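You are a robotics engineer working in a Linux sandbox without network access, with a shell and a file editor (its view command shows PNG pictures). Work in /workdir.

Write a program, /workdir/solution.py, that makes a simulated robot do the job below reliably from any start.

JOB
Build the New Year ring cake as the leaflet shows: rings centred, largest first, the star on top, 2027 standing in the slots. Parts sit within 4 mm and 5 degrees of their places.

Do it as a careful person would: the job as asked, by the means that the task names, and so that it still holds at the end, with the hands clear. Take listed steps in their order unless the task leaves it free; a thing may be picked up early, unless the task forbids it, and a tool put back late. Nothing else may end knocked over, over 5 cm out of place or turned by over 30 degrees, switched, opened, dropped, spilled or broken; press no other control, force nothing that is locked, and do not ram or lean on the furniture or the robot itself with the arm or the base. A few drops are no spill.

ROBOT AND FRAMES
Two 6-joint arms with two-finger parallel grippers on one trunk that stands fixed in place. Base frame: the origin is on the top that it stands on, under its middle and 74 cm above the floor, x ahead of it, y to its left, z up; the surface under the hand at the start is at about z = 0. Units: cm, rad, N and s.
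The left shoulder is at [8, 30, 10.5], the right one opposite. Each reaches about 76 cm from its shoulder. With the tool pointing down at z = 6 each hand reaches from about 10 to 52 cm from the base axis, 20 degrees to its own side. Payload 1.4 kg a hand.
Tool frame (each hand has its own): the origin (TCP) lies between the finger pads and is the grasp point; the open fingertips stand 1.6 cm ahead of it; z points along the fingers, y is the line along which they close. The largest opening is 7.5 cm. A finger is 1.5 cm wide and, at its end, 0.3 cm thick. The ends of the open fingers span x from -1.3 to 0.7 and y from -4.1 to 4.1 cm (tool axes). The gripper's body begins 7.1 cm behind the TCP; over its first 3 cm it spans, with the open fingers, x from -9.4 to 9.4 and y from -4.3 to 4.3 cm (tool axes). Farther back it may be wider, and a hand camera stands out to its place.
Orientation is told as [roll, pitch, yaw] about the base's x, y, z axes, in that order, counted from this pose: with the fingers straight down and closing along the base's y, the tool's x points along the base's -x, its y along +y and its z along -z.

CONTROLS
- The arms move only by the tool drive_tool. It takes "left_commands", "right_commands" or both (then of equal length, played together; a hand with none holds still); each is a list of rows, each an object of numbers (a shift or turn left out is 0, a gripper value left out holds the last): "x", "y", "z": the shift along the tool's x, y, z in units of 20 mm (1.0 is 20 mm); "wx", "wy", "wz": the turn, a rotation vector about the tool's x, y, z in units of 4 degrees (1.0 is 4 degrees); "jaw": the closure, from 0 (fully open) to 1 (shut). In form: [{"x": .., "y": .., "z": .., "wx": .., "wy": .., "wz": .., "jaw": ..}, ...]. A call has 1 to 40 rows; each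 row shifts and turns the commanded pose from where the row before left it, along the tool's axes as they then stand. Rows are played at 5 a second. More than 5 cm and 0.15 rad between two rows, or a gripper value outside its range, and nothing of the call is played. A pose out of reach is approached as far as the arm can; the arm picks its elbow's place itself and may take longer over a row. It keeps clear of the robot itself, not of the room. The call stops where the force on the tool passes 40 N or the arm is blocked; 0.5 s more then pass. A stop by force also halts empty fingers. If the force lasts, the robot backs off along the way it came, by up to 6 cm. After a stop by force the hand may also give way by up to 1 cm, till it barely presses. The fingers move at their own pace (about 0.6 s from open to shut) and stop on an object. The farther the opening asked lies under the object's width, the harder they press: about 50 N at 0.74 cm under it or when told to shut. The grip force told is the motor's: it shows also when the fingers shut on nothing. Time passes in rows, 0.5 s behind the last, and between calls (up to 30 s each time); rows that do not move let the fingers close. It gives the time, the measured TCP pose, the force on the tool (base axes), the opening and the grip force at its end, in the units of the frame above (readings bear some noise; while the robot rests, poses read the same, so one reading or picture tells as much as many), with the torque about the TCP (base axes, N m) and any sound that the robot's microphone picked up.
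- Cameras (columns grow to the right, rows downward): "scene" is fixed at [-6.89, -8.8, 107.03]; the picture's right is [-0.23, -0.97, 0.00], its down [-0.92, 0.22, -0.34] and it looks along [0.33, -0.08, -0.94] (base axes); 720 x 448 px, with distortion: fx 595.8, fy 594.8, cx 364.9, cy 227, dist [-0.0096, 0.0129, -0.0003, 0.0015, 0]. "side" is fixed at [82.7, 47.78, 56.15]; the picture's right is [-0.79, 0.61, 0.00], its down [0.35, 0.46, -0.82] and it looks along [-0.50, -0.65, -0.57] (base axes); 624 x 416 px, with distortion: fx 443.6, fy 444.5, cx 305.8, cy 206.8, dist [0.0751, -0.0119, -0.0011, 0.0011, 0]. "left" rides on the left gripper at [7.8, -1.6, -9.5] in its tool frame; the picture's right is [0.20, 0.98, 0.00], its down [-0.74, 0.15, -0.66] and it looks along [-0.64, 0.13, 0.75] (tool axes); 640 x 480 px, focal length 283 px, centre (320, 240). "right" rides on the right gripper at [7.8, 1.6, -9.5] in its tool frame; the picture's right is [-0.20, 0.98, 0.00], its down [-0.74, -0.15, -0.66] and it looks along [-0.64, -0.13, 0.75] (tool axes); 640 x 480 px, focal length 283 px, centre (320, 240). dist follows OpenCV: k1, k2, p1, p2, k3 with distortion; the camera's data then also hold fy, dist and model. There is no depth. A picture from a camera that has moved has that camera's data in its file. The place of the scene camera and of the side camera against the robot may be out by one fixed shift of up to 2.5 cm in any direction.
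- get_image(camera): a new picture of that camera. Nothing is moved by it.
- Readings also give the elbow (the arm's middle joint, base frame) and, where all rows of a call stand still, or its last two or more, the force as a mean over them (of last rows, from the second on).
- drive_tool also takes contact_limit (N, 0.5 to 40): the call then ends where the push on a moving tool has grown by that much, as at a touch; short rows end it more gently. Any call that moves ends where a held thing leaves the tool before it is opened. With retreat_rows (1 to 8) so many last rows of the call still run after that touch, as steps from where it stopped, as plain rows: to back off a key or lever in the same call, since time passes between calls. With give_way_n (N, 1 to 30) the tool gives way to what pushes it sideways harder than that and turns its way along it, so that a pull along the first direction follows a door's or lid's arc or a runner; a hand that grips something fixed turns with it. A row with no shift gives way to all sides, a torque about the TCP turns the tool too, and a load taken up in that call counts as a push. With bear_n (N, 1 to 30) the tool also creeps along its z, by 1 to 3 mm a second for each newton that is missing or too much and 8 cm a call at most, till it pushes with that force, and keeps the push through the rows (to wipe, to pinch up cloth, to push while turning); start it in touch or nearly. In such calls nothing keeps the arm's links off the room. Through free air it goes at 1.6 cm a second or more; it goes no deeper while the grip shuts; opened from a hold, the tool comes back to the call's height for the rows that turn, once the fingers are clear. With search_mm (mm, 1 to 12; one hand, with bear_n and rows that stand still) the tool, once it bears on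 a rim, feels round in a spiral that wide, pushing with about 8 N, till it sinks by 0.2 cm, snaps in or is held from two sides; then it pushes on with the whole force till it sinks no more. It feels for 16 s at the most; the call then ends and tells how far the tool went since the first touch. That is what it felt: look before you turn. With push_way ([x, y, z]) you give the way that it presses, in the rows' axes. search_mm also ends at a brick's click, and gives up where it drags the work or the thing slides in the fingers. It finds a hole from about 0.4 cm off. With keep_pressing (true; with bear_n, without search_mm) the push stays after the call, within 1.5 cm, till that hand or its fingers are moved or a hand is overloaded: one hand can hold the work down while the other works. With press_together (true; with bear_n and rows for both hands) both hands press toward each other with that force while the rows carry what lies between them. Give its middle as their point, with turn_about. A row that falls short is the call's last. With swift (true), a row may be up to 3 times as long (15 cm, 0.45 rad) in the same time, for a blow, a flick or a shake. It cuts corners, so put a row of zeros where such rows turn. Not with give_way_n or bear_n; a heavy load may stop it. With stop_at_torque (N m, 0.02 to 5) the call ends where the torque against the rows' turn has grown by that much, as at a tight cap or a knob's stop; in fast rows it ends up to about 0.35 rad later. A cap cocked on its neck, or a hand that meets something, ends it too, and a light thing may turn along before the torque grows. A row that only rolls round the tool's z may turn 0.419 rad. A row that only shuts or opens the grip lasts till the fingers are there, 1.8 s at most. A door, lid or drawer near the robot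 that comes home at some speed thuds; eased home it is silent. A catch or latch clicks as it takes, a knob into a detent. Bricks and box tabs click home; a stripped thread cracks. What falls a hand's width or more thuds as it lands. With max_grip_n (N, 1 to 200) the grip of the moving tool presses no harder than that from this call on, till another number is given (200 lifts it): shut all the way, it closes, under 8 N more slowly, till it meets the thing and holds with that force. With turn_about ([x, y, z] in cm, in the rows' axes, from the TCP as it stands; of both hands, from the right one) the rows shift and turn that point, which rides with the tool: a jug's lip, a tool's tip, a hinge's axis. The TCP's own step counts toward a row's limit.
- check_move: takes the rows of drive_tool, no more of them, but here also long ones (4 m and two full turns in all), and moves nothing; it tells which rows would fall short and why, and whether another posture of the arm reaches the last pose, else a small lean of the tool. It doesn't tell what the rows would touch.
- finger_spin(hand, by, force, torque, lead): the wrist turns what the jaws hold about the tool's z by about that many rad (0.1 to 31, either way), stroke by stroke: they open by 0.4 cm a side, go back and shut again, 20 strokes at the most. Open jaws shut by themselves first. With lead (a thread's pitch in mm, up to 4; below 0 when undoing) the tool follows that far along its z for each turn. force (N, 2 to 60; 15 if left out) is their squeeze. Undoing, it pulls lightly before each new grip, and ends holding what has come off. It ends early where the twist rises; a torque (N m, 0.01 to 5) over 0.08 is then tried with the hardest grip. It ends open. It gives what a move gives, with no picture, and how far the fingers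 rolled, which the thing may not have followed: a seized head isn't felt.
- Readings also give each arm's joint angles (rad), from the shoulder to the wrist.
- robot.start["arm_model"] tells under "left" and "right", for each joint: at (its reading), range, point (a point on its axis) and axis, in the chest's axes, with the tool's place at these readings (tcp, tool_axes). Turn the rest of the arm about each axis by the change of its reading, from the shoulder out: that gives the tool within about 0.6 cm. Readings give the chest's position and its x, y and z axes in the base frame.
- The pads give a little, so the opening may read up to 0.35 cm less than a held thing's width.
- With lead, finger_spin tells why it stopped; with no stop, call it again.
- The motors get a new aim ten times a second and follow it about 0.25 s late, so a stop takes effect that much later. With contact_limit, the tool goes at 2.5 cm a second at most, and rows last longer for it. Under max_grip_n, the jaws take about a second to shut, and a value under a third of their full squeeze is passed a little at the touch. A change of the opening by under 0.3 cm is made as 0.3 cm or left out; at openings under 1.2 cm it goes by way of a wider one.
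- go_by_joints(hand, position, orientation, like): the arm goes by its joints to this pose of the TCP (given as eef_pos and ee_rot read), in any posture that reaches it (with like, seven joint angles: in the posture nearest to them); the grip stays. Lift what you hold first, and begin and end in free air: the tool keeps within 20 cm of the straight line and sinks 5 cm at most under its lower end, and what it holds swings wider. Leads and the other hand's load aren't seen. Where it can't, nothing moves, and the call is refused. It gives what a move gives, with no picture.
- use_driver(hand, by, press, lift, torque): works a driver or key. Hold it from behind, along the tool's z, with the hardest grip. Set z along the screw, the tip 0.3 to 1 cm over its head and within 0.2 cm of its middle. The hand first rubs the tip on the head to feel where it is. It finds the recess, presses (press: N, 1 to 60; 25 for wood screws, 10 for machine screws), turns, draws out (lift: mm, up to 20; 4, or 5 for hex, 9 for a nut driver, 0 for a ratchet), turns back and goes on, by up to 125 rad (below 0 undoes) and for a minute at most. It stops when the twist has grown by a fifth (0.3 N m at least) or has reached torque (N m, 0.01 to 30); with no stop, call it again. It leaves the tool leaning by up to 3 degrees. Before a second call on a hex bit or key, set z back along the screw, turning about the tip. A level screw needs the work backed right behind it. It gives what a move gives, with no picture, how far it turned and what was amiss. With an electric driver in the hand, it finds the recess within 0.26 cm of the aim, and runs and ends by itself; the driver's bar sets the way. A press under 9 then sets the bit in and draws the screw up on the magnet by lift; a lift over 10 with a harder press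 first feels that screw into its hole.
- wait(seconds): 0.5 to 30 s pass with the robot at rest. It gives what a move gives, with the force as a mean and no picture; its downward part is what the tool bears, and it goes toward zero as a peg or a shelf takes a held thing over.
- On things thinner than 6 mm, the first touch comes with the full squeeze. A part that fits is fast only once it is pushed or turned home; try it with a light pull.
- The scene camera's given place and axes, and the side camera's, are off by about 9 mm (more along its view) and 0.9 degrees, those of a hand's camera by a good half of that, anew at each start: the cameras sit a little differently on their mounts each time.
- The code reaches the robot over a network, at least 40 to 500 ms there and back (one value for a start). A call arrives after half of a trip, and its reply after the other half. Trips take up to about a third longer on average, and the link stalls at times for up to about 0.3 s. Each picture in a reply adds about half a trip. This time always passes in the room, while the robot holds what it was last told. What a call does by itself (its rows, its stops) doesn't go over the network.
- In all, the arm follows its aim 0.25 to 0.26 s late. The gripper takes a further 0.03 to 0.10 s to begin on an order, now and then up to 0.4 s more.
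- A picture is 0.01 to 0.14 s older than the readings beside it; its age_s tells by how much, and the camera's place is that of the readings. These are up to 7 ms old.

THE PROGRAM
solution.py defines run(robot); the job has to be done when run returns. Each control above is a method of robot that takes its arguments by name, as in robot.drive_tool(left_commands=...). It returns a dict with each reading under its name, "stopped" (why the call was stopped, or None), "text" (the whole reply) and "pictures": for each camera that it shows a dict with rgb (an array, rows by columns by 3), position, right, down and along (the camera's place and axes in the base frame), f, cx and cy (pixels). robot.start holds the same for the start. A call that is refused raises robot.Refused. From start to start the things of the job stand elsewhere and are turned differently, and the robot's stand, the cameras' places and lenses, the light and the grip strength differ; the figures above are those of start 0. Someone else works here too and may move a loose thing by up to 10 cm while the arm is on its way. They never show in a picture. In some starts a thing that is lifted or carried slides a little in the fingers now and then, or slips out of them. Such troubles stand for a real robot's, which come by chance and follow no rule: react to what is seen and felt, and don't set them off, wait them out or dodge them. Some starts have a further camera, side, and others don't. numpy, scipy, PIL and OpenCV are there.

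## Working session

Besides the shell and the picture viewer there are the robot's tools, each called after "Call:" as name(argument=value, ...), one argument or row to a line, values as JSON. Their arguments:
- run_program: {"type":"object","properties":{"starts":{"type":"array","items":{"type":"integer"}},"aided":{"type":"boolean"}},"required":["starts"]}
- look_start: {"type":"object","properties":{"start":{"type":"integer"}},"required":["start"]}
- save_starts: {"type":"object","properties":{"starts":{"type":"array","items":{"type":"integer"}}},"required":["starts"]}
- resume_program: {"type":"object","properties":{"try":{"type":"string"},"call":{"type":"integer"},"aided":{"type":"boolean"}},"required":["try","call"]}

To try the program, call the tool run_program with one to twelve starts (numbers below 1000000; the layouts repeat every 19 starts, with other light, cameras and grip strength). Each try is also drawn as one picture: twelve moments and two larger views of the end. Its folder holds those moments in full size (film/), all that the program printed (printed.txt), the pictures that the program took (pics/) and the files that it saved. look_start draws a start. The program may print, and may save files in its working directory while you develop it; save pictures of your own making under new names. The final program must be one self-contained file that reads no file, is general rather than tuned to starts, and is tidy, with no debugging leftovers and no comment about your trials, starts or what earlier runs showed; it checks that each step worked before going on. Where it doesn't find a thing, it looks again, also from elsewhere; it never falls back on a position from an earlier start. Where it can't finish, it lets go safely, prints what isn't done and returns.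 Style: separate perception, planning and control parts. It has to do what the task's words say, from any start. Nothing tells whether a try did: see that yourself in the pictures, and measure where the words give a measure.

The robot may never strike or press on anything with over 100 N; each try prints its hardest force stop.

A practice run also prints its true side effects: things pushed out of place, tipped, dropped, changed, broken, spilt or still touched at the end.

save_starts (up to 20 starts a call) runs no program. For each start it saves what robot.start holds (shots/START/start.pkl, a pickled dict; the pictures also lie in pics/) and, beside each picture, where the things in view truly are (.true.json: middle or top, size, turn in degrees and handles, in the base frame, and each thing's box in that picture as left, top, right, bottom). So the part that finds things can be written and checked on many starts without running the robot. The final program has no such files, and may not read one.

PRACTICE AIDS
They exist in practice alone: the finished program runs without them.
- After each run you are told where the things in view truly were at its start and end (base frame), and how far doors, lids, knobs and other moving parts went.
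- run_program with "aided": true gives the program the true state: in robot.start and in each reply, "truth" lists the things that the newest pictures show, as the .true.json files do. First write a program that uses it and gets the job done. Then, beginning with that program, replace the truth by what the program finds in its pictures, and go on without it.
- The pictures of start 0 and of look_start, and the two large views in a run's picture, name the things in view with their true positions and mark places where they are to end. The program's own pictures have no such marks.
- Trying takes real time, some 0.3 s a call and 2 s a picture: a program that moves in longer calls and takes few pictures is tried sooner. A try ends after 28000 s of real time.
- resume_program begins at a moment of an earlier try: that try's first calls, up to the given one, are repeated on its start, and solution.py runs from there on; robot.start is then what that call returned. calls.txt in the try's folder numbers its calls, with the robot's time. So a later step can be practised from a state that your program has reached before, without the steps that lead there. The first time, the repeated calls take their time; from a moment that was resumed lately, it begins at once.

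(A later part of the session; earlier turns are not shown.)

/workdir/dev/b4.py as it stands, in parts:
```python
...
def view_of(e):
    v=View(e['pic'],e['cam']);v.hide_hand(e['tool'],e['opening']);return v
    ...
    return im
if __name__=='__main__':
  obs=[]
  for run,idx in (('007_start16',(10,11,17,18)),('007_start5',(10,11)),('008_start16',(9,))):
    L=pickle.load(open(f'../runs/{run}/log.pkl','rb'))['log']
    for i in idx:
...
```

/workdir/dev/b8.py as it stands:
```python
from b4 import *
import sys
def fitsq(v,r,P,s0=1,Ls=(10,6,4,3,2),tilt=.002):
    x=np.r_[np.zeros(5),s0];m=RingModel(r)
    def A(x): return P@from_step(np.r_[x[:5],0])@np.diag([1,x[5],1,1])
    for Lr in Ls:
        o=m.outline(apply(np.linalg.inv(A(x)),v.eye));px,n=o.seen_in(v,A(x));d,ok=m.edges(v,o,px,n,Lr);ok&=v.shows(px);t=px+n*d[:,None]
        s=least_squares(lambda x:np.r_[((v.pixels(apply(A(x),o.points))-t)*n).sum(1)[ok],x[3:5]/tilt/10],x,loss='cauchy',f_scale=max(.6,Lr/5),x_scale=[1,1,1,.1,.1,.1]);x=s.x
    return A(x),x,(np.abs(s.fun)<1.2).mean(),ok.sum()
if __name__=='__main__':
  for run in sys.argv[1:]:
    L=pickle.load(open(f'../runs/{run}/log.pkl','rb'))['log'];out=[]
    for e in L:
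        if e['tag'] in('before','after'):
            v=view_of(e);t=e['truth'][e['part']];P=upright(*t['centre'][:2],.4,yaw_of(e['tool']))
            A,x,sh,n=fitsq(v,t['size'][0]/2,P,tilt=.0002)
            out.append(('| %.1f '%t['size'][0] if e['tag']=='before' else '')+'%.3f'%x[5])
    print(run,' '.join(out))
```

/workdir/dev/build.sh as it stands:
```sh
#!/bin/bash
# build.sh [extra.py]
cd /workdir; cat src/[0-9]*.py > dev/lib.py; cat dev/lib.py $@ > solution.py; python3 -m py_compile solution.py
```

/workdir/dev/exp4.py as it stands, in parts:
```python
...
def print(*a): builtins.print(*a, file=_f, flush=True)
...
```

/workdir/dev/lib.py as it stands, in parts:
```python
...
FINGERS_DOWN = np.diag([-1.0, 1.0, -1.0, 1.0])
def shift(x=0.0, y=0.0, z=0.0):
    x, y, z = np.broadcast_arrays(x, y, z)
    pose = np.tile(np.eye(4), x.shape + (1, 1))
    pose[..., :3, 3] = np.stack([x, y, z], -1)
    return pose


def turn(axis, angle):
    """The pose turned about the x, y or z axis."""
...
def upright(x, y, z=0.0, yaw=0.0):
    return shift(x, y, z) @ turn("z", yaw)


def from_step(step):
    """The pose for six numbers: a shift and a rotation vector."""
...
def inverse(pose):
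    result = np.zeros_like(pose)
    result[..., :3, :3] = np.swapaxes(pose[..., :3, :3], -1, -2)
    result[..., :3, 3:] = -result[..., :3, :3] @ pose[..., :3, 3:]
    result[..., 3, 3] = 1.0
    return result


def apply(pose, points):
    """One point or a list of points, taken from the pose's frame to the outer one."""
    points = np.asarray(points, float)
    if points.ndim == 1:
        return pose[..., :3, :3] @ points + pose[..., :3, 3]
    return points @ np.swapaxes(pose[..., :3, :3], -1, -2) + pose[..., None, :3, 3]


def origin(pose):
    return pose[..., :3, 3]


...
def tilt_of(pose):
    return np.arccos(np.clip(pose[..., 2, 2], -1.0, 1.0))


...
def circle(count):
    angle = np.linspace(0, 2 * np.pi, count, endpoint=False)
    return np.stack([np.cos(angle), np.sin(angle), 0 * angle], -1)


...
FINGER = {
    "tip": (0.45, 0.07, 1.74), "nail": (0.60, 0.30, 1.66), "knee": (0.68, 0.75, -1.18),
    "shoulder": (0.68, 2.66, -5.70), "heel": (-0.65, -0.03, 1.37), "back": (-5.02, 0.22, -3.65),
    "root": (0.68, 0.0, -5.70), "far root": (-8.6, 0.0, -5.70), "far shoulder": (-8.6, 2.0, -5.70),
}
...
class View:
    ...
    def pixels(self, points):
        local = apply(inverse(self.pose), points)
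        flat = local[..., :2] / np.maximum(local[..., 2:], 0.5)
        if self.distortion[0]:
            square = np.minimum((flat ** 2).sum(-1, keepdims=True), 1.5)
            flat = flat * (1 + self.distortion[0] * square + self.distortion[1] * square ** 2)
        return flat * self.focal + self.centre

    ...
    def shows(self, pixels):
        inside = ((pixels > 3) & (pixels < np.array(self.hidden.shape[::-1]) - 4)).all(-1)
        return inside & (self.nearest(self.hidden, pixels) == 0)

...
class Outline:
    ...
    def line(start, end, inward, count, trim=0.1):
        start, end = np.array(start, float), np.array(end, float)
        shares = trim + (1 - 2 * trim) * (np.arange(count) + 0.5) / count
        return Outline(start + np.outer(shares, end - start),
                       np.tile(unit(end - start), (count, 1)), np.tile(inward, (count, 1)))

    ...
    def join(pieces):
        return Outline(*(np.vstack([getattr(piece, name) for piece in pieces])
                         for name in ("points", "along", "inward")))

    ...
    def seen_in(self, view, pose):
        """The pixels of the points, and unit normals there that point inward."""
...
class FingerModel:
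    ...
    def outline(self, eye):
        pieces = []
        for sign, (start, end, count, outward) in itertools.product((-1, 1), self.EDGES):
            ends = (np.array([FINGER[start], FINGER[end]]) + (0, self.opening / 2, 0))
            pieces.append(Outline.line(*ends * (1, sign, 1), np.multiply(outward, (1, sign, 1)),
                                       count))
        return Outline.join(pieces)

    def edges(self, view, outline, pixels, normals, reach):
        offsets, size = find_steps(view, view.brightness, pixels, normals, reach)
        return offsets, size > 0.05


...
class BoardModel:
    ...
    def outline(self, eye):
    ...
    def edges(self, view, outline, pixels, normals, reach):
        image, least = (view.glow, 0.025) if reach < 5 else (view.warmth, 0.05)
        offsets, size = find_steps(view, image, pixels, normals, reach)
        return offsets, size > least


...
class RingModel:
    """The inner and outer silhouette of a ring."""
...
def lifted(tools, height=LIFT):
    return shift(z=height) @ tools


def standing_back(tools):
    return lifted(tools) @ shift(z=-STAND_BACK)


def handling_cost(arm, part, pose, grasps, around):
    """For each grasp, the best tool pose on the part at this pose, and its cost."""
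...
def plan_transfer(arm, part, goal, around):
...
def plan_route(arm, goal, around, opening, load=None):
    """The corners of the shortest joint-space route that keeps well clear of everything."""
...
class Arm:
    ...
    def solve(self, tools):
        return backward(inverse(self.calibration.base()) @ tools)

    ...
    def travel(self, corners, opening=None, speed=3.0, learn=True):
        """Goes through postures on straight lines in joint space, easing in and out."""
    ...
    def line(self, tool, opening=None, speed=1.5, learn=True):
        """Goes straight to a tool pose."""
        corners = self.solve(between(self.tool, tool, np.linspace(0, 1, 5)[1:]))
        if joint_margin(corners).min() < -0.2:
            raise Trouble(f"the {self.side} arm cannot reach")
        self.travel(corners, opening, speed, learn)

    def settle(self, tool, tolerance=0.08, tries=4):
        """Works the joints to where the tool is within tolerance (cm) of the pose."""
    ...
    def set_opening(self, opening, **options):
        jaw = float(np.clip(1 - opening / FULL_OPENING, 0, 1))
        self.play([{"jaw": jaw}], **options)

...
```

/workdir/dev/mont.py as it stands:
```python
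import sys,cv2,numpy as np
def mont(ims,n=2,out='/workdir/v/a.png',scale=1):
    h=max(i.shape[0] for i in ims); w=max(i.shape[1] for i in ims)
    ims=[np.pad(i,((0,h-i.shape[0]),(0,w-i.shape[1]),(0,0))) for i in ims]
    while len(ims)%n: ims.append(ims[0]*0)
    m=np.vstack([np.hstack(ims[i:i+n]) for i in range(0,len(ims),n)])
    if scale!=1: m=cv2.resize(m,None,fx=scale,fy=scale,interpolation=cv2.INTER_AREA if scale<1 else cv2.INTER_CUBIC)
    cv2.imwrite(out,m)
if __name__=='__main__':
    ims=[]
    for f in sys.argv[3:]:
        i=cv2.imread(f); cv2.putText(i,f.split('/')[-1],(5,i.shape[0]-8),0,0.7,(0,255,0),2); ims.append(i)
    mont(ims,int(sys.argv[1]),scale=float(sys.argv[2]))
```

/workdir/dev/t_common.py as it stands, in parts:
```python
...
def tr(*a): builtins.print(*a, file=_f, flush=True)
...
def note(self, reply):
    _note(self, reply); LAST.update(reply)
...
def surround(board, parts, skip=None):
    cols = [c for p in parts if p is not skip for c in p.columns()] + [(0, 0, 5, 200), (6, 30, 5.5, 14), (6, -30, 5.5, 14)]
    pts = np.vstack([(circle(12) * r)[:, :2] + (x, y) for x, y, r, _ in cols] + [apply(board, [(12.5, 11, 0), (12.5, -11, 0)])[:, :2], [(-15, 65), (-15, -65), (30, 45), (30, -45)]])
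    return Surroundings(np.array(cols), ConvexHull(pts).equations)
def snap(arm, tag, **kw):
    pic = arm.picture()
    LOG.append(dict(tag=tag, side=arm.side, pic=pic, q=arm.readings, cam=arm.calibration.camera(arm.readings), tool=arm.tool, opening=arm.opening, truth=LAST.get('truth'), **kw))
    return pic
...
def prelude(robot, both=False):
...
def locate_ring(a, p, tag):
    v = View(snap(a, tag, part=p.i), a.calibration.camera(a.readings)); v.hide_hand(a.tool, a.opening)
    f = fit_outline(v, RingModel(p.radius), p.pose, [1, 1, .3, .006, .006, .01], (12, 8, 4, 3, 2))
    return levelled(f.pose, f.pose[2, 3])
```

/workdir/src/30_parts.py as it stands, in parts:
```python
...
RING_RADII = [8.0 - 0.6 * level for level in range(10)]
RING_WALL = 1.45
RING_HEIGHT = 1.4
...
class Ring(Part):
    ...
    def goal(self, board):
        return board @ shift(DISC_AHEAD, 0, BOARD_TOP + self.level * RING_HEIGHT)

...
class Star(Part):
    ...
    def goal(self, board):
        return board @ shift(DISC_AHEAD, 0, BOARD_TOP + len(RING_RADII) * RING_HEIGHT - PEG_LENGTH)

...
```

View /workdir/v/a.png

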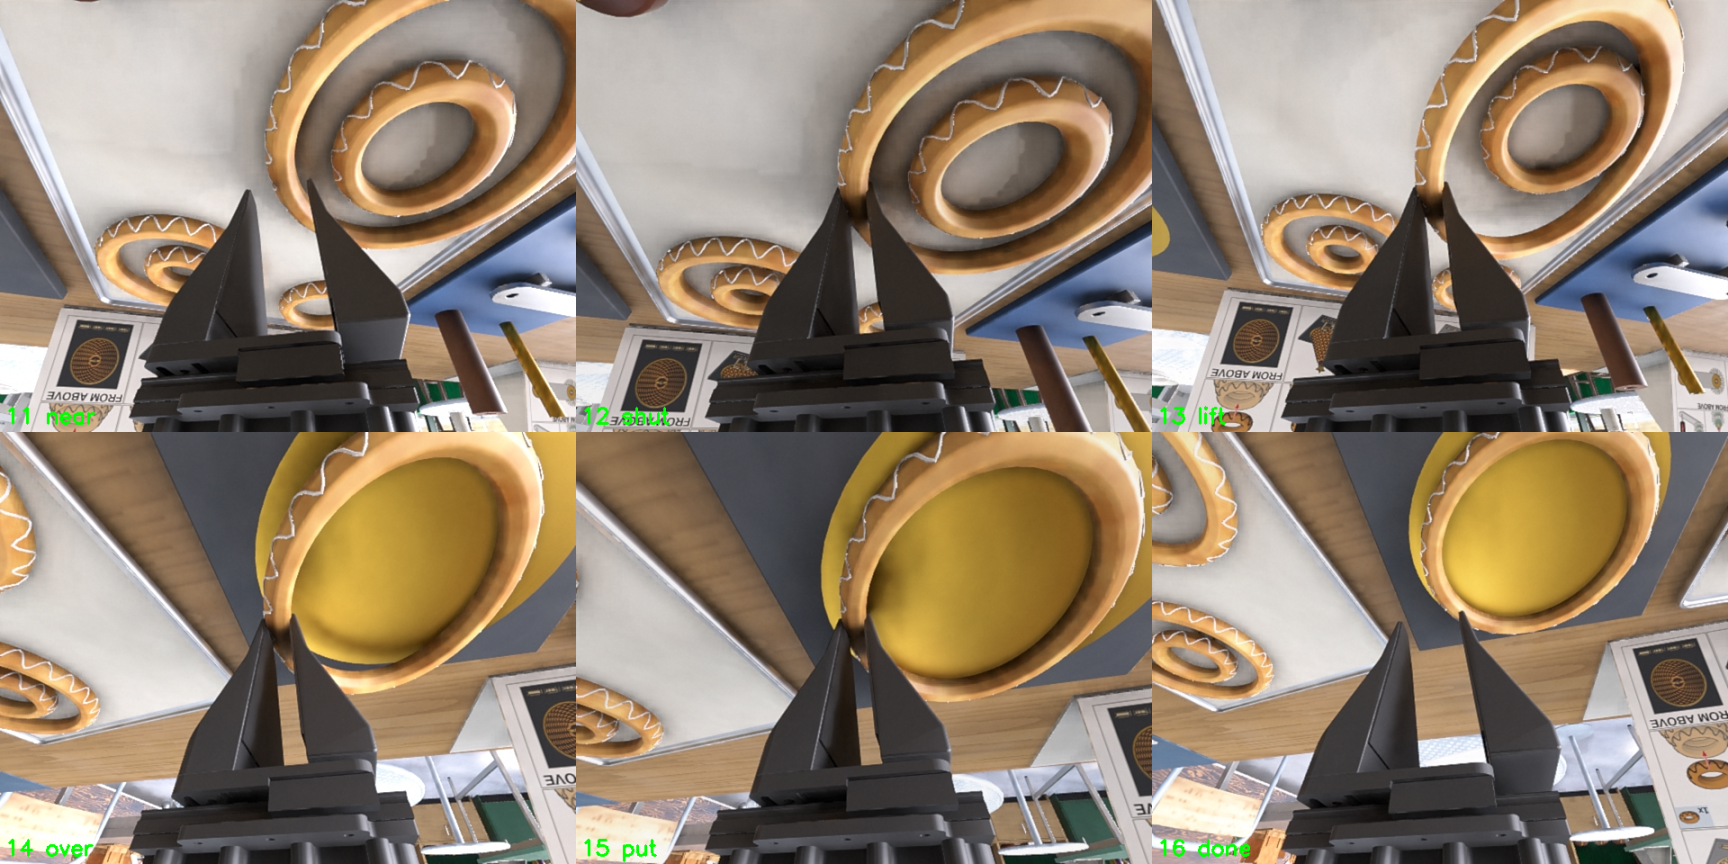

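```bash
cd /workdir && sed -i 's/^RING_WALL = 1.45/RING_WALL = 1.6/' src/30_parts.py && cat > dev/t5.py <<'E'
def main(robot):
    L, a, board, parts = prelude(robot)
    plan = {0: [(6, 7, 7, 7.9, 7.9), (7.9, 7.9, 7.9), (8, 8, 8)], 2: [(7, 5, 7, 5, 7), (8, 8), (9, 9)], 1: [(7.9, 1, 7.9, 1, 7.9), (8, 8), (5, 8, 9)], 3: [(9,), (10,), (10, 6)]}
    for i, modes in plan.items():
        p = parts[i]
        t = plan_transfer(a, p, p.goal(board), surround(board, parts, p)); rel = inverse(shift(*origin(p.pose))) @ t.take
        a.travel(plan_route(a, a.solve(standing_back(t.take)), surround(board, parts), p.opening), opening=p.opening)
        for seq in modes:
            p.pose = shift(*LAST['truth'][p.i]['centre'][:2], .4)
            P = locate_ring(a, p, 'before'); T = lifted(shift(*origin(P)[:2], .4) @ rel, -.35)
            a.line(lifted(T, 1.8)); a.settle(lifted(T, 1.8), .15); a.line(T, learn=False); a.settle(T, .12, 2)
            S = ['pitch %.1f tip %.2f dz %.2f' % (tilt_of(T @ FINGERS_DOWN), apply(a.tool, FINGER['tip'])[2], P[2, 3] - .4)]
            def st(): S.append('%.2f/%-2.0f' % (a.opening, LAST['right_grip_force']))
            def tl(): S.append('T%d' % LAST['truth'][p.i]['tilt'])
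            try:
                for force in seq:
                    S.append('\n    [%g]' % force); a.set_opening(0, max_grip_n=force); st()
                    for n in range(3): a.note(robot.wait(seconds=0.5)); st()
                a.line(lifted(T, 2.6)); S.append('\n    up'); st(); tl()
                for n in range(3): a.note(robot.wait(seconds=2)); st(); tl()
                snap(a, 'lift', part=p.i)
                a.line(lifted(T, .1), learn=False); st()
            except Trouble as e: S.append(str(e))
            tr(i, ' '.join(S))
            a.set_opening(2.8); a.note(robot.wait(seconds=1.0))
            a.line(lifted(T)); a.line(standing_back(T))
        snap(a, 'after', part=p.i)
E
dev/build.sh dev/t_common.py dev/t5.py
```

```text
(no output)
```

Call:
run_program(
  starts=[5,8],
  aided=true,
)

```text
start 5: the program ran to its end; ended at 519 s after 370 calls; force stops 0; side effects: none; picture: runs/011_start5/film.png
truly, at the start (base frame, cm): slate cake board middle [41.5, -21.0, 1.0], turned -90.0 degrees; almond ring middle [29.1, 12.5, 1.1], turned -88.0 degrees; almond ring middle [41.9, -58.0, 1.1], turned -96.0 degrees; almond ring middle [45.8, 1.5, 1.1], turned -88.0 degrees; almond ring middle [29.8, -44.1, 1.1], turned -96.0 degrees; almond ring middle [22.8, -58.2, 1.1], turned -96.0 degrees; almond ring middle [48.3, 16.4, 1.1], turned -88.0 degrees; almond ring middle [29.1, 12.5, 1.1], turned -88.0 degrees; almond ring middle [41.9, -58.0, 1.1], turned -96.0 degrees; almond ring middle [45.8, 1.5, 1.1], turned -88.0 degrees; almond ring middle [29.8, -44.1, 1.1], turned -96.0 degrees; chocolate star topper middle [25.9, -2.6, 3.9], turned -88.0 degrees; chocolate figure two middle [21.8, -18.6, 3.7], turned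 -86.0 degrees; chocolate figure zero middle [22.5, -30.6, 3.7], turned -86.0 degrees; chocolate figure two middle [22.1, -24.5, 3.7], turned -86.0 degrees; chocolate figure seven middle [21.4, -12.7, 3.7], turned -86.0 degrees
truly, at the end (base frame, cm): slate cake board middle [41.5, -21.0, 1.0], turned -90.0 degrees; almond ring middle [28.5, 12.7, 1.1], turned -84.0 degrees; almond ring middle [41.4, -57.6, 1.1], turned -92.0 degrees; almond ring middle [45.3, 1.5, 1.1], turned -85.0 degrees; almond ring middle [28.8, -43.7, 1.1], turned -95.0 degrees; almond ring middle [22.8, -58.2, 1.1], turned -96.0 degrees; almond ring middle [48.3, 16.4, 1.1], turned -88.0 degrees; almond ring middle [29.1, 12.5, 1.1], turned -88.0 degrees; almond ring middle [41.8, -57.3, 1.1], turned -96.0 degrees; almond ring middle [45.9, 1.2, 1.1], turned -90.0 degrees; almond ring middle [29.8, -44.2, 1.1], turned -96.0 degrees; chocolate star topper middle [25.9, -2.6, 3.9], turned -88.0 degrees; chocolate figure two middle [21.8, -18.6, 3.7], turned -86.0 degrees; chocolate figure zero middle [22.5, -30.6, 3.7], turned -86.0 degrees; chocolate figure two middle [22.1, -24.5, 3.7], turned -86.0 degrees; chocolate figure seven middle [21.4, -12.7, 3.7], turned -86.0 degrees

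start 8: the program ran to its end; ended at 494 s after 356 calls; force stops 0; side effects: none; picture: runs/011_start8/film.png
truly, at the start (base frame, cm): slate cake board middle [42.4, -21.4, 1.0], turned -88.0 degrees; almond ring middle [23.8, 13.2, 1.1], turned -88.0 degrees; almond ring middle [44.6, -55.4, 1.1], turned -88.0 degrees; almond ring middle [40.5, 2.4, 1.1], turned -88.0 degrees; almond ring middle [30.7, -43.5, 1.1], turned -88.0 degrees; almond ring middle [25.7, -58.4, 1.1], turned -88.0 degrees; almond ring middle [42.9, 17.3, 1.1], turned -88.0 degrees; almond ring middle [23.8, 13.2, 1.1], turned -88.0 degrees; almond ring middle [44.6, -55.4, 1.1], turned -88.0 degrees; almond ring middle [40.5, 2.4, 1.1], turned -88.0 degrees; almond ring middle [30.7, -43.5, 1.1], turned -88.0 degrees; chocolate star topper middle [20.7, -1.9, 3.9], turned -88.0 degrees; chocolate figure two middle [21.6, -17.9, 3.7], turned -100.0 degrees; chocolate figure zero middle [19.5, -29.7, 3.7], turned -100.0 degrees; chocolate figure two middle [20.5, -23.8, 3.7], turned -100.0 degrees; chocolate figure seven middle [22.7, -12.1, 3.7], turned -100.0 degrees
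truly, at the end (base frame, cm): slate cake board middle [42.4, -21.4, 1.0], turned -88.0 degrees; almond ring middle [22.9, 14.4, 1.1], turned -77.0 degrees; almond ring middle [44.0, -55.9, 1.1], turned -90.0 degrees; almond ring middle [40.5, 2.7, 1.1], turned -92.0 degrees; almond ring middle [30.5, -44.0, 1.1], turned -100.0 degrees; almond ring middle [25.7, -58.6, 1.1], turned -88.0 degrees; almond ring middle [42.8, 17.4, 1.1], turned -88.0 degrees; almond ring middle [22.5, 13.5, 1.1], turned -89.0 degrees; almond ring middle [44.6, -55.7, 1.1], turned -89.0 degrees; almond ring middle [40.4, 2.5, 1.1], turned -88.0 degrees; almond ring middle [30.5, -44.2, 1.1], turned -88.0 degrees; chocolate star topper middle [20.6, -1.8, 3.9], turned -88.0 degrees; chocolate figure two middle [21.6, -17.9, 3.7], turned -100.0 degrees; chocolate figure zero middle [19.5, -29.7, 3.7], turned -100.0 degrees; chocolate figure two middle [20.5, -23.8, 3.7], turned -100.0 degrees; chocolate figure seven middle [22.7, -12.1, 3.7], turned -100.0 degrees
```

```bash
cd /workdir && cat runs/011_start5/trace.txt runs/011_start8/trace.txt; cd dev; python3 b8.py 011_start5 011_start8
```

```text
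cal 0.9893617021276596 [ 8.16  1.02 -9.5 ] [1.0, 0.84, 0.96, 0.91, 0.93, 0.87, 1.0, 0.86, 0.92] [0.33 0.31] [-0.08  0.04  0.42  0.65  0.39 -3.23]
0 pitch 0.1 tip 0.42 dz 0.12 
    [6] 1.30/6  1.27/3  1.16/3  1.16/3  
    [7] 1.16/3  1.16/4  1.16/4  1.16/3  
    [7] 1.16/3  1.16/3  1.16/3  1.16/3  
    [7.9] 1.16/3  1.16/3  1.16/3  1.16/3  
    [7.9] 1.16/3  1.16/3  1.16/3  1.16/4  
    up 1.19/5  T9 1.19/4  T10 1.19/4  T10 1.19/4  T10 1.13/5 
0 pitch 0.1 tip 0.46 dz 0.19 
    [7.9] 1.30/5  1.22/5  1.19/3  1.19/6  
    [7.9] 1.16/5  1.16/5  1.16/4  1.16/4  
    [7.9] 1.16/4  1.16/4  1.16/4  1.16/3  
    up 1.19/5  T9 1.16/4  T9 1.16/5  T9 1.16/5  T9 1.16/4 
0 pitch 0.1 tip 0.50 dz 0.12 
    [8] 1.19/5  1.19/5  1.19/3  1.19/4  
    [8] 1.19/3  1.19/3  1.19/3  1.19/3  
    [8] 1.19/4  1.19/3  1.16/3  1.16/4  
    up 1.19/3  T10 1.19/4  T10 1.19/3  T10 1.19/4  T10 1.16/4 
2 pitch 0.2 tip 0.35 dz -0.08 
    [7] 1.35/5  1.24/5  1.22/5  1.22/4  
    [5] 1.22/4  1.22/5  1.22/4  1.22/4  
    [7] 1.22/4  1.22/5  1.22/4  1.22/5  
    [5] 1.22/4  1.22/4  1.22/4  1.22/5  
    [7] 1.22/4  1.22/4  1.22/4  1.22/4  
    up 1.22/5  T9 1.22/5  T8 1.22/4  T8 1.22/4  T8 1.22/4 
2 pitch 0.2 tip 0.41 dz -0.13 
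    [8] 1.05/6  1.05/6  1.05/7  1.05/7  
    [8] 1.05/6  1.05/7  1.05/7  1.05/7  
    up 1.05/6  T1 1.05/6  T1 1.05/7  T1 1.05/7  T1 1.05/7 
2 pitch 0.2 tip 0.28 dz -0.55 
    [9] 1.16/7  1.13/5  1.13/5  1.13/5  
    [9] 1.13/5  1.13/5  1.13/5  1.13/5  
    up 1.16/6  T11 1.13/6  T14 1.13/5  T14 1.13/5  T14 1.08/9 
1 pitch 0.1 tip 0.34 dz -0.13 
    [7.9] 1.27/7  1.11/2  1.11/5  1.11/6  
    [1] 1.11/6  1.11/6  1.11/6  1.11/6  
    [7.9] 1.11/7  1.11/6  1.11/6  1.11/6  
    [1] 1.11/6  1.11/6  1.11/6  1.11/6  
    [7.9] 1.11/6  1.11/6  1.11/6  1.11/6  
    up 1.11/5  T2 1.11/6  T2 1.11/6  T2 1.11/6  T2 1.11/6 
1 pitch 0.1 tip 0.23 dz -0.15 
    [8] 1.30/5  1.24/4  1.22/5  1.19/3  
    [8] 1.19/4  1.19/3  1.19/3  1.19/3  
    up 1.22/5  T7 1.19/5  T9 1.19/4  T9 1.19/5  T9 1.16/4 
1 pitch 0.1 tip 0.27 dz -0.10 
    [5] 1.27/7  1.22/3  1.16/22 1.08/4  
    [8] 1.08/5  1.08/5  1.08/5  1.08/5  
    [9] 1.08/5  1.08/6  1.08/5  1.08/5  
    up 1.08/5  T3 1.08/5  T3 1.08/5  T3 1.08/5  T3 1.08/5 
3 pitch 0.2 tip 0.34 dz -0.19 
    [9] 1.35/9  1.30/6  1.19/7  1.19/7  
    up 1.19/6  T1 1.19/7  T2 1.19/7  T2 1.19/7  T2 1.19/7 
3 pitch 0.2 tip 0.43 dz -0.18 
    [10] 1.35/9  1.19/7  1.19/7  1.19/7  
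    up 1.19/7  T1 1.19/6  T1 1.19/7  T1 1.19/6  T1 1.19/8 
3 pitch 0.2 tip 0.34 dz -0.18 
    [10] 1.38/7  1.27/6  1.24/5  1.19/8  
    [6] 1.19/8  1.16/8  1.16/8  1.16/8  
    up 1.16/7  T1 1.16/8  T1 1.16/7  T1 1.16/8  T1 1.16/8 
cal 0.9680851063829787 [ 7.63  1.84 -9.41] [0.99, 0.85, 0.91, 0.93, 0.93, 0.91, 0.84, 0.99, 1.0] [0.3  0.08] [-0.21  0.33  0.58  0.77  0.12 -0.94]
0 pitch 0.1 tip 0.92 dz 0.42 
    [6] 1.43/3  1.43/3  1.43/3  1.43/3  
    [7] 1.43/5  1.40/4  1.40/4  1.40/3  
    [7] 1.40/3  1.40/4  1.40/3  1.40/3  
    [7.9] 1.34/7  1.32/6  1.32/6  1.32/5  
    [7.9] 1.32/6  1.32/5  1.32/5  1.32/6  
    up 1.29/5  T2 1.29/5  T3 1.29/4  T3 1.29/5  T3 1.29/5 
0 pitch 0.1 tip 0.90 dz 0.37 
    [7.9] 1.37/8  1.32/6  1.26/22 1.23/7  
    [7.9] 1.23/6  1.23/7  1.23/7  1.23/6  
    [7.9] 1.23/6  1.23/6  1.23/6  1.23/6  
    up 1.20/5  T2 1.20/6  T3 1.20/5  T3 1.20/6  T3 1.20/6 
0 pitch 0.1 tip 0.97 dz 0.38 
    [8] 1.29/7  1.18/15 1.09/7  1.09/6  
    [8] 1.09/7  1.09/6  1.09/7  1.09/6  
    [8] 1.09/6  1.09/6  1.09/7  1.09/8  
    up 1.09/7  T1 1.09/6  T1 1.09/6  T1 1.09/7  T1 1.09/6 
2 pitch 0.2 tip 0.43 dz 0.13 
    [7] 1.32/4  1.23/5  1.23/4  1.20/4  
    [5] 1.20/4  1.20/4  1.20/3  1.20/3  
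    [7] 1.20/4  1.20/4  1.20/4  1.20/4  
    [5] 1.20/3  1.20/3  1.20/3  1.20/3  
    [7] 1.20/3  1.20/4  1.20/4  1.20/3  
    up 1.20/4  T2 1.20/4  T3 1.20/4  T3 1.20/3  T3 1.18/4 
2 pitch 0.2 tip 0.41 dz 0.13 
    [8] 1.32/6  1.20/7  1.18/5  1.18/4  
    [8] 1.15/5  1.15/5  1.15/4  1.15/5  
    up 1.15/4  T1 1.15/4  T2 1.15/4  T2 1.15/5  T2 1.15/4 
2 pitch 0.2 tip 0.44 dz 0.10 
    [9] 1.20/5  1.15/8  1.12/6  1.12/6  
    [9] 1.12/6  1.12/6  1.12/6  1.12/6  
    up 1.12/6  T1 1.12/6  T1 1.12/6  T1 1.12/6  T1 1.12/7 
1 pitch 0.2 tip 0.33 dz -0.04 
    [7.9] 1.46/5  1.34/5  1.32/4  1.32/4  
    [1] 1.32/5  1.32/4  1.32/4  1.32/4  
    [7.9] 1.32/4  1.32/4  1.32/4  1.32/4  
    [1] 1.32/4  1.32/4  1.32/4  1.32/4  
    [7.9] 1.32/4  1.32/4  1.32/4  1.32/4  
    up 1.32/5  T3 1.32/4  T4 1.32/5  T4 1.32/5  T4 1.32/4 
1 pitch 0.2 tip 0.30 dz -0.01 
    [8] 1.43/6  1.34/7  1.29/5  1.29/4  
    [8] 1.29/5  1.29/4  1.29/5  1.29/4  
    up 1.29/5  T3 1.29/5  T3 1.29/4  T3 1.29/4  T3 1.29/4 
1 pitch 0.2 tip 0.30 dz -0.02 
    [5] 1.40/2  1.40/2  1.40/3  1.40/2  
    [8] 1.34/7  1.32/5  1.32/5  1.29/5  
    [9] 1.29/5  1.29/9  1.26/8  1.26/8  
    up 1.23/7  T1 1.23/6  T1 1.23/7  T1 1.23/7  T1 1.23/7 
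3 pitch 0.2 tip 0.38 dz -0.17 
    [9] 1.46/7  1.37/7  1.34/5  1.29/8  
    up 1.26/7  T1 1.26/7  T1 1.26/7  T1 1.26/7  T1 1.26/7 
3 pitch 0.2 tip 0.38 dz -0.17 
    [10] 1.37/8  1.32/10 1.26/7  1.23/6  
    up 1.23/5  T1 1.20/9  T1 1.20/8  T1 1.18/8  T1 1.18/8 
3 pitch 0.2 tip 0.37 dz -0.17 
    [10] 1.26/10 1.18/6  1.04/8  1.04/8  
    [6] 1.04/8  1.04/8  1.04/8  1.06/9  
    up 1.04/8  T1 1.04/8  T1 1.04/8  T1 1.04/9  T1 1.06/9 
011_start5 | 16.0 0.992 | 16.0 0.990 | 16.0 0.990 0.991 | 13.6 0.993 | 13.6 0.990 | 13.6 0.946 0.947 | 14.8 1.006 | 14.8 0.998 | 14.8 1.008 0.970 | 12.4 0.993 | 12.4 0.995 | 12.4 0.995 0.993
011_start8 | 16.0 0.991 | 16.0 0.988 | 16.0 0.985 0.980 | 13.6 0.986 | 13.6 0.987 | 13.6 0.990 1.015 | 14.8 1.016 | 14.8 1.018 | 14.8 1.019 1.017 | 12.4 0.991 | 12.4 0.991 | 12.4 0.991 0.954
```

```bash
cd /workdir/dev && cat > b9.py <<'E'
from b4 import *
import sys
def fitsq(v,r,G,s0,Ls=(16,12,8,6,4,3,2)):
    # G: frame at grip point, y toward centre
    m=RingModel(r);x=np.r_[np.zeros(6),s0]
    def A(x): return G@from_step(x[:6])@np.diag([1,x[6],1,1])@shift(0,r-.8,-.7)
    for Lr in Ls:
        o=m.outline(apply(np.linalg.inv(A(x)),v.eye));px,n=o.seen_in(v,A(x));d,ok=m.edges(v,o,px,n,Lr);ok&=v.shows(px);t=px+n*d[:,None]
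        s=least_squares(lambda x:np.r_[((v.pixels(apply(A(x),o.points))-t)*n).sum(1)[ok],x[0]/.05,x[1:3]/.2,x[5]/.2],x,loss='cauchy',f_scale=max(.6,Lr/5),x_scale=[1,1,1,.1,.1,.1,.1]);x=s.x
    return A(x),x,(np.abs(s.fun)<1.2).mean(),ok.sum()
if __name__=='__main__':
  ims=[]
  for run in sys.argv[1:]:
    L=pickle.load(open(f'../runs/{run}/log.pkl','rb'))['log']
    for k,e in enumerate(L):
        if e['tag']=='lift':
            v=view_of(e);t=e['truth'][e['part']];g=apply(e['tool'],(0.1,0,1.0));d=np.array(t['centre'])-g
            y=e['tool'][:3,1]*np.sign(e['tool'][:3,1]@d);yaw=np.arctan2(y[1],y[0])-np.pi/2
            G=upright(*g,yaw)@turn('x',-np.radians(t['tilt']))
            res=[fitsq(v,t['size'][0]/2,G,s0) for s0 in (.8,.88,.95)]
            A,x,sh,n=max(res,key=lambda r:r[2]*r[3])
            print(run,k,t['size'][0],'w %.2f'%e['opening'],'T',t['tilt'],'s %.3f'%x[6],x[:3],np.degrees(x[3:6]),'%.2f'%sh,n,'ringyaw-toolyaw %.1f'%((t['yaw']-np.degrees(yaw))%90))
            im=cv2.resize(v.rgb[:,:,::-1].astype('u1'),None,fx=1,fy=1);o=RingModel(t['size'][0]/2).outline(apply(np.linalg.inv(A),v.eye))
            for p in v.pixels(apply(A,o.points)): cv2.circle(im,tuple(p.round().astype(int).tolist()),1,(0,255,0),-1)
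            ims.append(im[:330,160:])
  mont(ims,6,scale=.66)
E
python3 b9.py 011_start5 011_start8
```

```text
011_start5 11 16.0 w 1.19 T 10 s 0.833 [-0.01  0.06  0.01] [-0.01 -0.08  3.22] 0.97 114 ringyaw-toolyaw 78.0
011_start5 13 16.0 w 1.16 T 9 s 0.823 [0.27 0.05 0.04] [-0.19  0.77  2.67] 0.98 122 ringyaw-toolyaw 77.9
011_start5 15 16.0 w 1.19 T 10 s 0.826 [ 0.02  0.11 -0.43] [0.85 1.07 0.6 ] 0.90 143 ringyaw-toolyaw 78.8
011_start5 18 13.6 w 1.22 T 8 s 0.885 [ 0.98  0.19 -0.1 ] [-3.46  0.11 12.55] 0.90 141 ringyaw-toolyaw 77.9
011_start5 20 13.6 w 1.05 T 1 s 0.772 [0.02 0.06 0.06] [-0.86  0.6   2.47] 0.92 140 ringyaw-toolyaw 78.9
011_start5 22 13.6 w 1.13 T 14 s 0.801 [0.01 0.07 0.05] [-2.75  2.99  5.13] 0.89 127 ringyaw-toolyaw 79.0
011_start5 25 14.8 w 1.11 T 2 s 0.813 [-0.52 -0.02 -0.05] [ 0.38 -1.26 -2.15] 0.93 132 ringyaw-toolyaw 79.1
011_start5 27 14.8 w 1.19 T 9 s 0.850 [-0.26  0.01 -0.13] [-0.81 -0.24 -2.64] 0.95 126 ringyaw-toolyaw 79.1
011_start5 29 14.8 w 1.08 T 3 s 0.792 [-0.01 -0.03 -0.04] [ 1.24 -1.   -1.2 ] 0.93 136 ringyaw-toolyaw 79.1
011_start5 32 12.4 w 1.19 T 2 s 0.809 [-0.48  0.05 -0.  ] [-0.77 -1.31 -8.31] 0.83 117 ringyaw-toolyaw 17.1
011_start5 34 12.4 w 1.19 T 1 s 0.812 [-0.78  0.13 -0.  ] [ -1.51  -0.73 -12.21] 0.87 114 ringyaw-toolyaw 15.9
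011_start5 36 12.4 w 1.16 T 1 s 0.802 [-0.6   0.08 -0.12] [-0.52 -0.66 -9.88] 0.92 117 ringyaw-toolyaw 15.9
011_start8 11 16.0 w 1.29 T 3 s 0.844 [-0.26 -0.06 -0.06] [-1.1  -0.62 -0.91] 0.83 110 ringyaw-toolyaw 3.0
011_start8 13 16.0 w 1.20 T 3 s 0.819 [-0.01 -0.06 -0.04] [ 1.35 -1.69  1.95] 0.85 105 ringyaw-toolyaw 6.4
011_start8 15 16.0 w 1.09 T 1 s 0.836 [-1.12 -0.01  0.24] [-2.7   0.77 -7.61] 0.91 128 ringyaw-toolyaw 10.9
011_start8 18 13.6 w 1.20 T 3 s 0.867 [ 0.55  0.09 -0.07] [-0.3  -0.08  2.12] 0.92 143 ringyaw-toolyaw 55.9
011_start8 20 13.6 w 1.15 T 2 s 0.860 [ 0.01  0.03 -0.22] [ 1.01 -1.11 -1.52] 0.88 140 ringyaw-toolyaw 55.0
011_start8 22 13.6 w 1.12 T 1 s 0.825 [ 0.    0.08 -0.09] [ 0.47 -0.34  0.66] 0.92 141 ringyaw-toolyaw 56.0
011_start8 25 14.8 w 1.32 T 4 s 0.877 [-1.01  0.1   0.03] [ -2.16  -0.76 -10.29] 0.90 132 ringyaw-toolyaw 88.9
011_start8 27 14.8 w 1.29 T 3 s 0.867 [-0.79  0.06  0.01] [-1.5  -0.67 -8.04] 0.90 135 ringyaw-toolyaw 89.2
011_start8 29 14.8 w 1.23 T 1 s 0.830 [-0.73  0.04 -0.01] [-0.41  0.05 -6.95] 0.92 126 ringyaw-toolyaw 88.1
011_start8 32 12.4 w 1.26 T 1 s 0.825 [-0.    0.14 -0.06] [-1.29  0.84 -1.17] 0.86 133 ringyaw-toolyaw 42.0
011_start8 34 12.4 w 1.18 T 1 s 0.819 [0.01 0.17 0.21] [-2.89  1.18 -1.37] 0.93 120 ringyaw-toolyaw 36.0
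011_start8 36 12.4 w 1.04 T 1 s 0.761 [ 0.01  0.07 -0.15] [ 1.57  0.34 -1.73] 0.85 127 ringyaw-toolyaw 33.0
```

View /workdir/v/a.png

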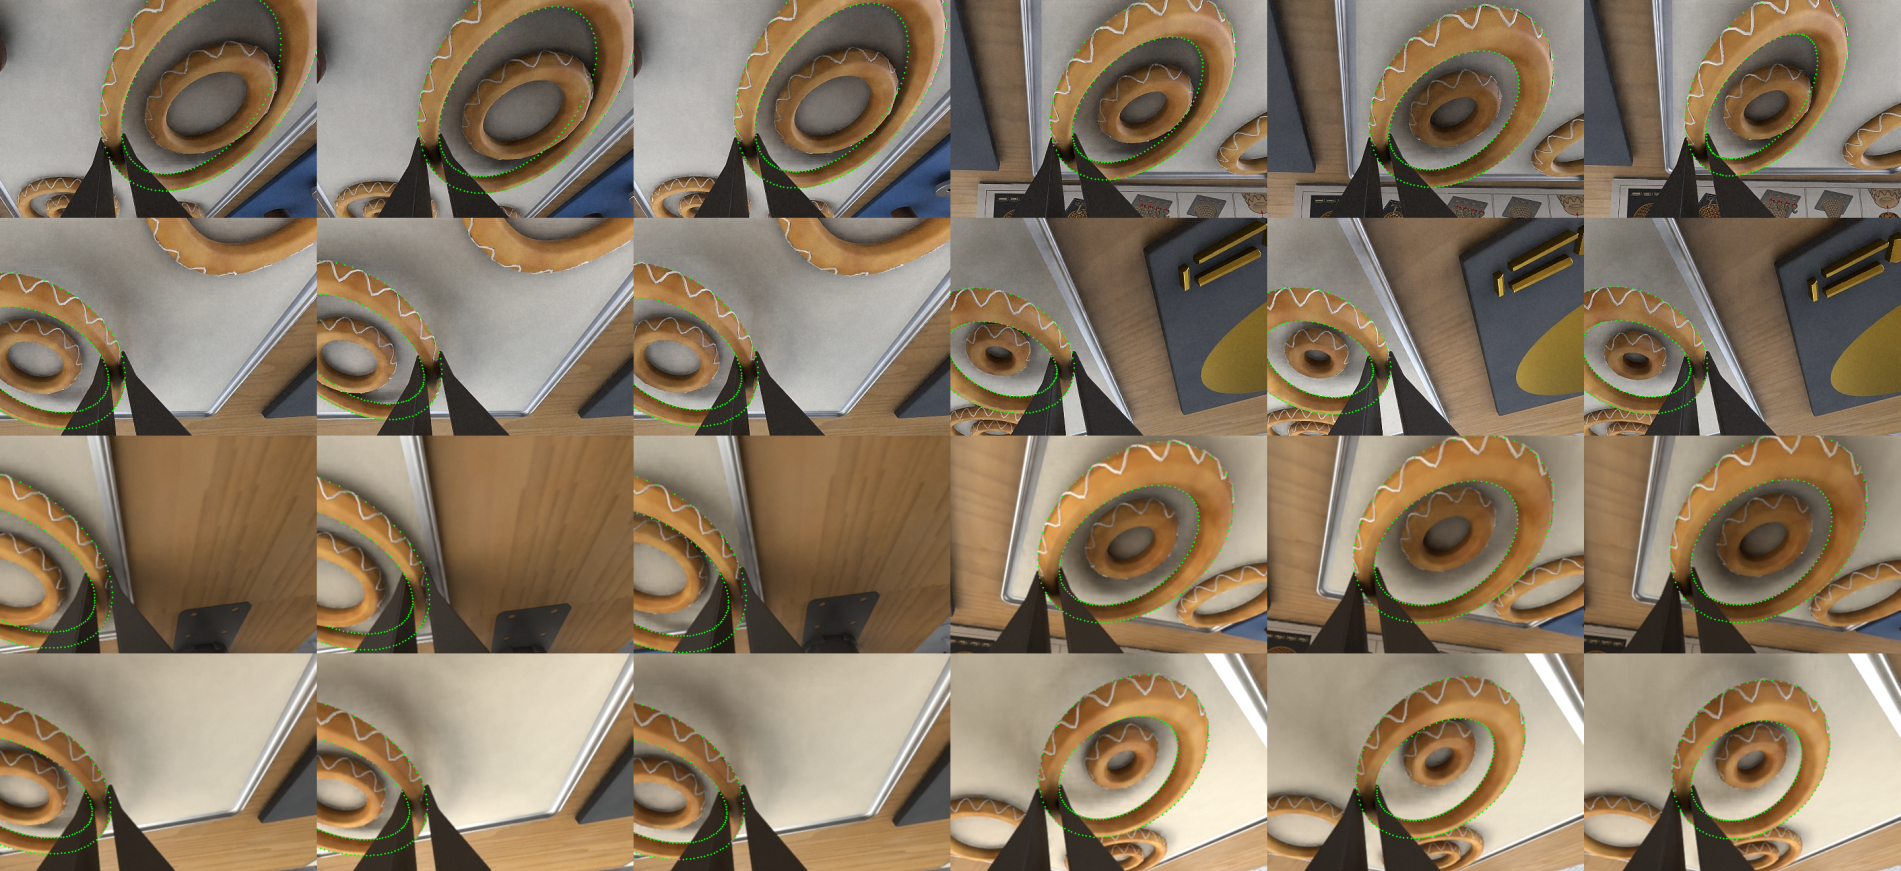

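```bash
cd /workdir && cat > dev/t6.py <<'E'
def chord_grasp(y, pitch, low=0.1, level=0.8):
    T = turn('y', pitch) @ FINGERS_DOWN
    P = apply(T, np.array([FINGER[n] for n in ('knee', 'nail', 'tip', 'heel', 'back')]) * (1, 0, 1))
    k = P[:, 2].argmin(); z0 = P[k, 2]; h = z0 - low + level
    xs = [np.interp(h, Q[:, 2], Q[:, 0]) for Q in (P[k::-1], P[k:])]
    return shift(-np.mean(xs), y, low - z0) @ T, abs(xs[0] - xs[1])
def main(robot):
    L, a, board, parts = prelude(robot)
    plan = {0: [(.3, 6), (.45, 6), (.6, 6), (-.6, 6), (.45, 4)], 1: [(.3, 5), (.45, 5), (.6, 5)]}
    for i, modes in plan.items():
        p = parts[i]
        for pitch, force in modes:
            p.pose = shift(*LAST['truth'][p.i]['centre'][:2], .4)
            G = np.array([chord_grasp(s * (p.radius - .9), pitch)[0] for s in (-1, 1)])
            sv = globals()['CLUTTER_TOP']; globals()['CLUTTER_TOP'] = 1.0
            tools, cost = handling_cost(a, p, p.pose, G, surround(board, parts, p)); globals()['CLUTTER_TOP'] = sv
            if not np.isfinite(cost.min()): tr(i, pitch, 'infeasible'); continue
            take = tools[cost.argmin()]; rel = inverse(p.pose) @ take
            a.travel(plan_route(a, a.solve(standing_back(take)), surround(board, parts), p.opening), opening=p.opening)
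            P = locate_ring(a, p, 'before'); T = shift(*origin(P)) @ rel
            a.line(lifted(T, 1.8)); a.settle(lifted(T, 1.8), .15); a.line(T, learn=False); a.settle(T, .12, 2)
            S = ['pitch %.2f L %.1f cost %.1f dz %.2f' % (pitch, chord_grasp(0, pitch)[1], cost.min(), P[2, 3] - .4)]
            def st(): S.append('%.2f/%-2.0f' % (a.opening, LAST['right_grip_force']))
            def tl(): S.append('T%d' % LAST['truth'][p.i]['tilt'])
            try:
                S.append('[%g]' % force); a.set_opening(0, max_grip_n=force); st()
                for n in range(3): a.note(robot.wait(seconds=0.5)); st()
                a.line(lifted(T, 2.6)); S.append(' up'); st(); tl()
                for n in range(2): a.note(robot.wait(seconds=2)); st(); tl()
                snap(a, 'lift', part=p.i)
                a.line(lifted(T, .1), learn=False); st()
            except Trouble as e: S.append(str(e))
            tr(i, ' '.join(S))
            a.set_opening(2.8); a.note(robot.wait(seconds=1.0))
            a.line(lifted(T)); a.line(standing_back(T))
        snap(a, 'after', part=p.i)
E
dev/build.sh dev/t_common.py dev/t6.py
```

```text
(no output)
```

Call:
run_program(
  starts=[5],
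  aided=true,
)

```text
start 5: the program ran to its end; ended at 310 s after 197 calls; force stops 0; side effects: none; picture: runs/012_start5/film.png
truly, at the start (base frame, cm): slate cake board middle [41.5, -21.0, 1.0], turned -90.0 degrees; almond ring middle [29.1, 12.5, 1.1], turned -88.0 degrees; almond ring middle [41.9, -58.0, 1.1], turned -96.0 degrees; almond ring middle [45.8, 1.5, 1.1], turned -88.0 degrees; almond ring middle [29.8, -44.1, 1.1], turned -96.0 degrees; almond ring middle [22.8, -58.2, 1.1], turned -96.0 degrees; almond ring middle [48.3, 16.4, 1.1], turned -88.0 degrees; almond ring middle [29.1, 12.5, 1.1], turned -88.0 degrees; almond ring middle [41.9, -58.0, 1.1], turned -96.0 degrees; almond ring middle [45.8, 1.5, 1.1], turned -88.0 degrees; almond ring middle [29.8, -44.1, 1.1], turned -96.0 degrees; chocolate star topper middle [25.9, -2.6, 3.9], turned -88.0 degrees; chocolate figure two middle [21.8, -18.6, 3.7], turned -86.0 degrees; chocolate figure zero middle [22.5, -30.6, 3.7], turned -86.0 degrees; chocolate figure two middle [22.1, -24.5, 3.7], turned -86.0 degrees; chocolate figure seven middle [21.4, -12.7, 3.7], turned -86.0 degrees
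truly, at the end (base frame, cm): slate cake board middle [41.5, -21.0, 1.0], turned -90.0 degrees; almond ring middle [29.1, 12.0, 1.1], turned -92.0 degrees; almond ring middle [41.3, -58.2, 1.1], turned -102.0 degrees; almond ring middle [45.8, 1.5, 1.1], turned -88.0 degrees; almond ring middle [29.7, -44.2, 1.1], turned -96.0 degrees; almond ring middle [22.8, -58.2, 1.1], turned -96.0 degrees; almond ring middle [48.3, 16.4, 1.1], turned -88.0 degrees; almond ring middle [28.9, 12.1, 1.1], turned -88.0 degrees; almond ring middle [41.7, -57.8, 1.1], turned -95.0 degrees; almond ring middle [45.8, 1.5, 1.1], turned -88.0 degrees; almond ring middle [29.7, -44.2, 1.1], turned -96.0 degrees; chocolate star topper middle [25.9, -2.6, 3.9], turned -88.0 degrees; chocolate figure two middle [21.8, -18.6, 3.7], turned -86.0 degrees; chocolate figure zero middle [22.5, -30.6, 3.7], turned -86.0 degrees; chocolate figure two middle [22.1, -24.5, 3.7], turned -86.0 degrees; chocolate figure seven middle [21.4, -12.7, 3.7], turned -86.0 degrees
```

```bash
cd /workdir && cat runs/012_start5/trace.txt; cd dev; python3 b9.py 012_start5
```

```text
cal 0.9787234042553191 [ 8.16  1.02 -9.51] [1.0, 0.84, 0.93, 0.91, 0.99, 0.88, 1.0, 0.87, 0.93] [0.33 0.3 ] [ 0.03  0.02 -0.1   0.65  0.5  -3.21]
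0 pitch 0.30 L 2.2 cost 1.0 dz 0.20 [6] 1.32/6  1.27/4  1.19/4  1.19/4   up 1.22/6  T9 1.19/4  T9 1.19/4  T9 1.16/3 
0 pitch 0.45 L 2.7 cost 1.3 dz 0.20 [6] 1.40/8  1.35/5  1.32/3  1.27/3   up 1.27/3  T8 1.27/4  T8 1.27/3  T8 1.27/4 
0 pitch 0.60 L 3.7 cost 2.1 dz 0.15 [6] 1.73/5  1.62/2  1.65/3  1.65/4   up 1.27/5  T5 1.11/6  T6 1.11/6  T6 1.13/7 
0 pitch -0.60 L 1.2 cost 0.6 dz 0.22 [6] 1.43/6  1.32/3  1.35/3  1.32/2   up 1.24/3  T8 1.24/4  T8 1.24/4  T8 1.24/3 
0 pitch 0.45 L 2.7 cost 1.3 dz 0.19 [4] 1.46/4  1.46/3  1.46/3  1.46/2   up 1.38/4  T8 1.38/3  T8 1.38/3  T8 1.32/4 
1 pitch 0.30 L 2.2 cost 1.0 dz -0.14 [5] 1.43/4  1.38/3  1.32/3  1.32/2   up 1.24/3  T7 1.24/3  T7 1.24/2  T7 1.13/5 
1 pitch 0.45 L 2.7 cost 1.3 dz -0.01 [5] 1.43/7  1.38/5  1.35/4  1.30/3   up 1.30/3  T8 1.30/3  T8 1.30/2  T8 1.30/3 
1 pitch 0.60 L 3.7 cost 2.1 dz 0.05 [5] 1.76/3  1.73/3  1.73/2  1.65/3  the right arm was stopped: stopped in row 4 (right hand): the held thing left the tool; the commanded pose is now the measured one
012_start5 11 16.0 w 1.19 T 9 s 0.845 [-0.78  0.02 -0.23] [-0.16 -0.12 -1.88] 0.94 133 ringyaw-toolyaw 33.9
012_start5 13 16.0 w 1.27 T 8 s 0.907 [-0.01  0.04 -0.36] [-1.23 -0.3   2.48] 0.84 137 ringyaw-toolyaw 31.1
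012_start5 15 16.0 w 1.11 T 6 s 0.839 [ 0.01  0.07 -0.98] [ 0.82 -2.84 -5.18] 0.77 132 ringyaw-toolyaw 33.9
012_start5 17 16.0 w 1.24 T 8 s 0.845 [-0.    0.02 -0.16] [-1.82 -0.45 -6.25] 0.88 118 ringyaw-toolyaw 15.0
012_start5 19 16.0 w 1.38 T 8 s 0.884 [-0.01  0.07 -0.41] [-0.04 -1.55  1.61] 0.88 142 ringyaw-toolyaw 26.1
012_start5 22 14.8 w 1.24 T 7 s 0.887 [-0.01  0.03 -0.44] [ 0.17 -1.37  0.81] 0.89 136 ringyaw-toolyaw 34.3
012_start5 24 14.8 w 1.30 T 8 s 0.866 [ 0.01  0.04 -0.49] [ 1.98 -4.3   2.09] 0.86 134 ringyaw-toolyaw 30.1
```

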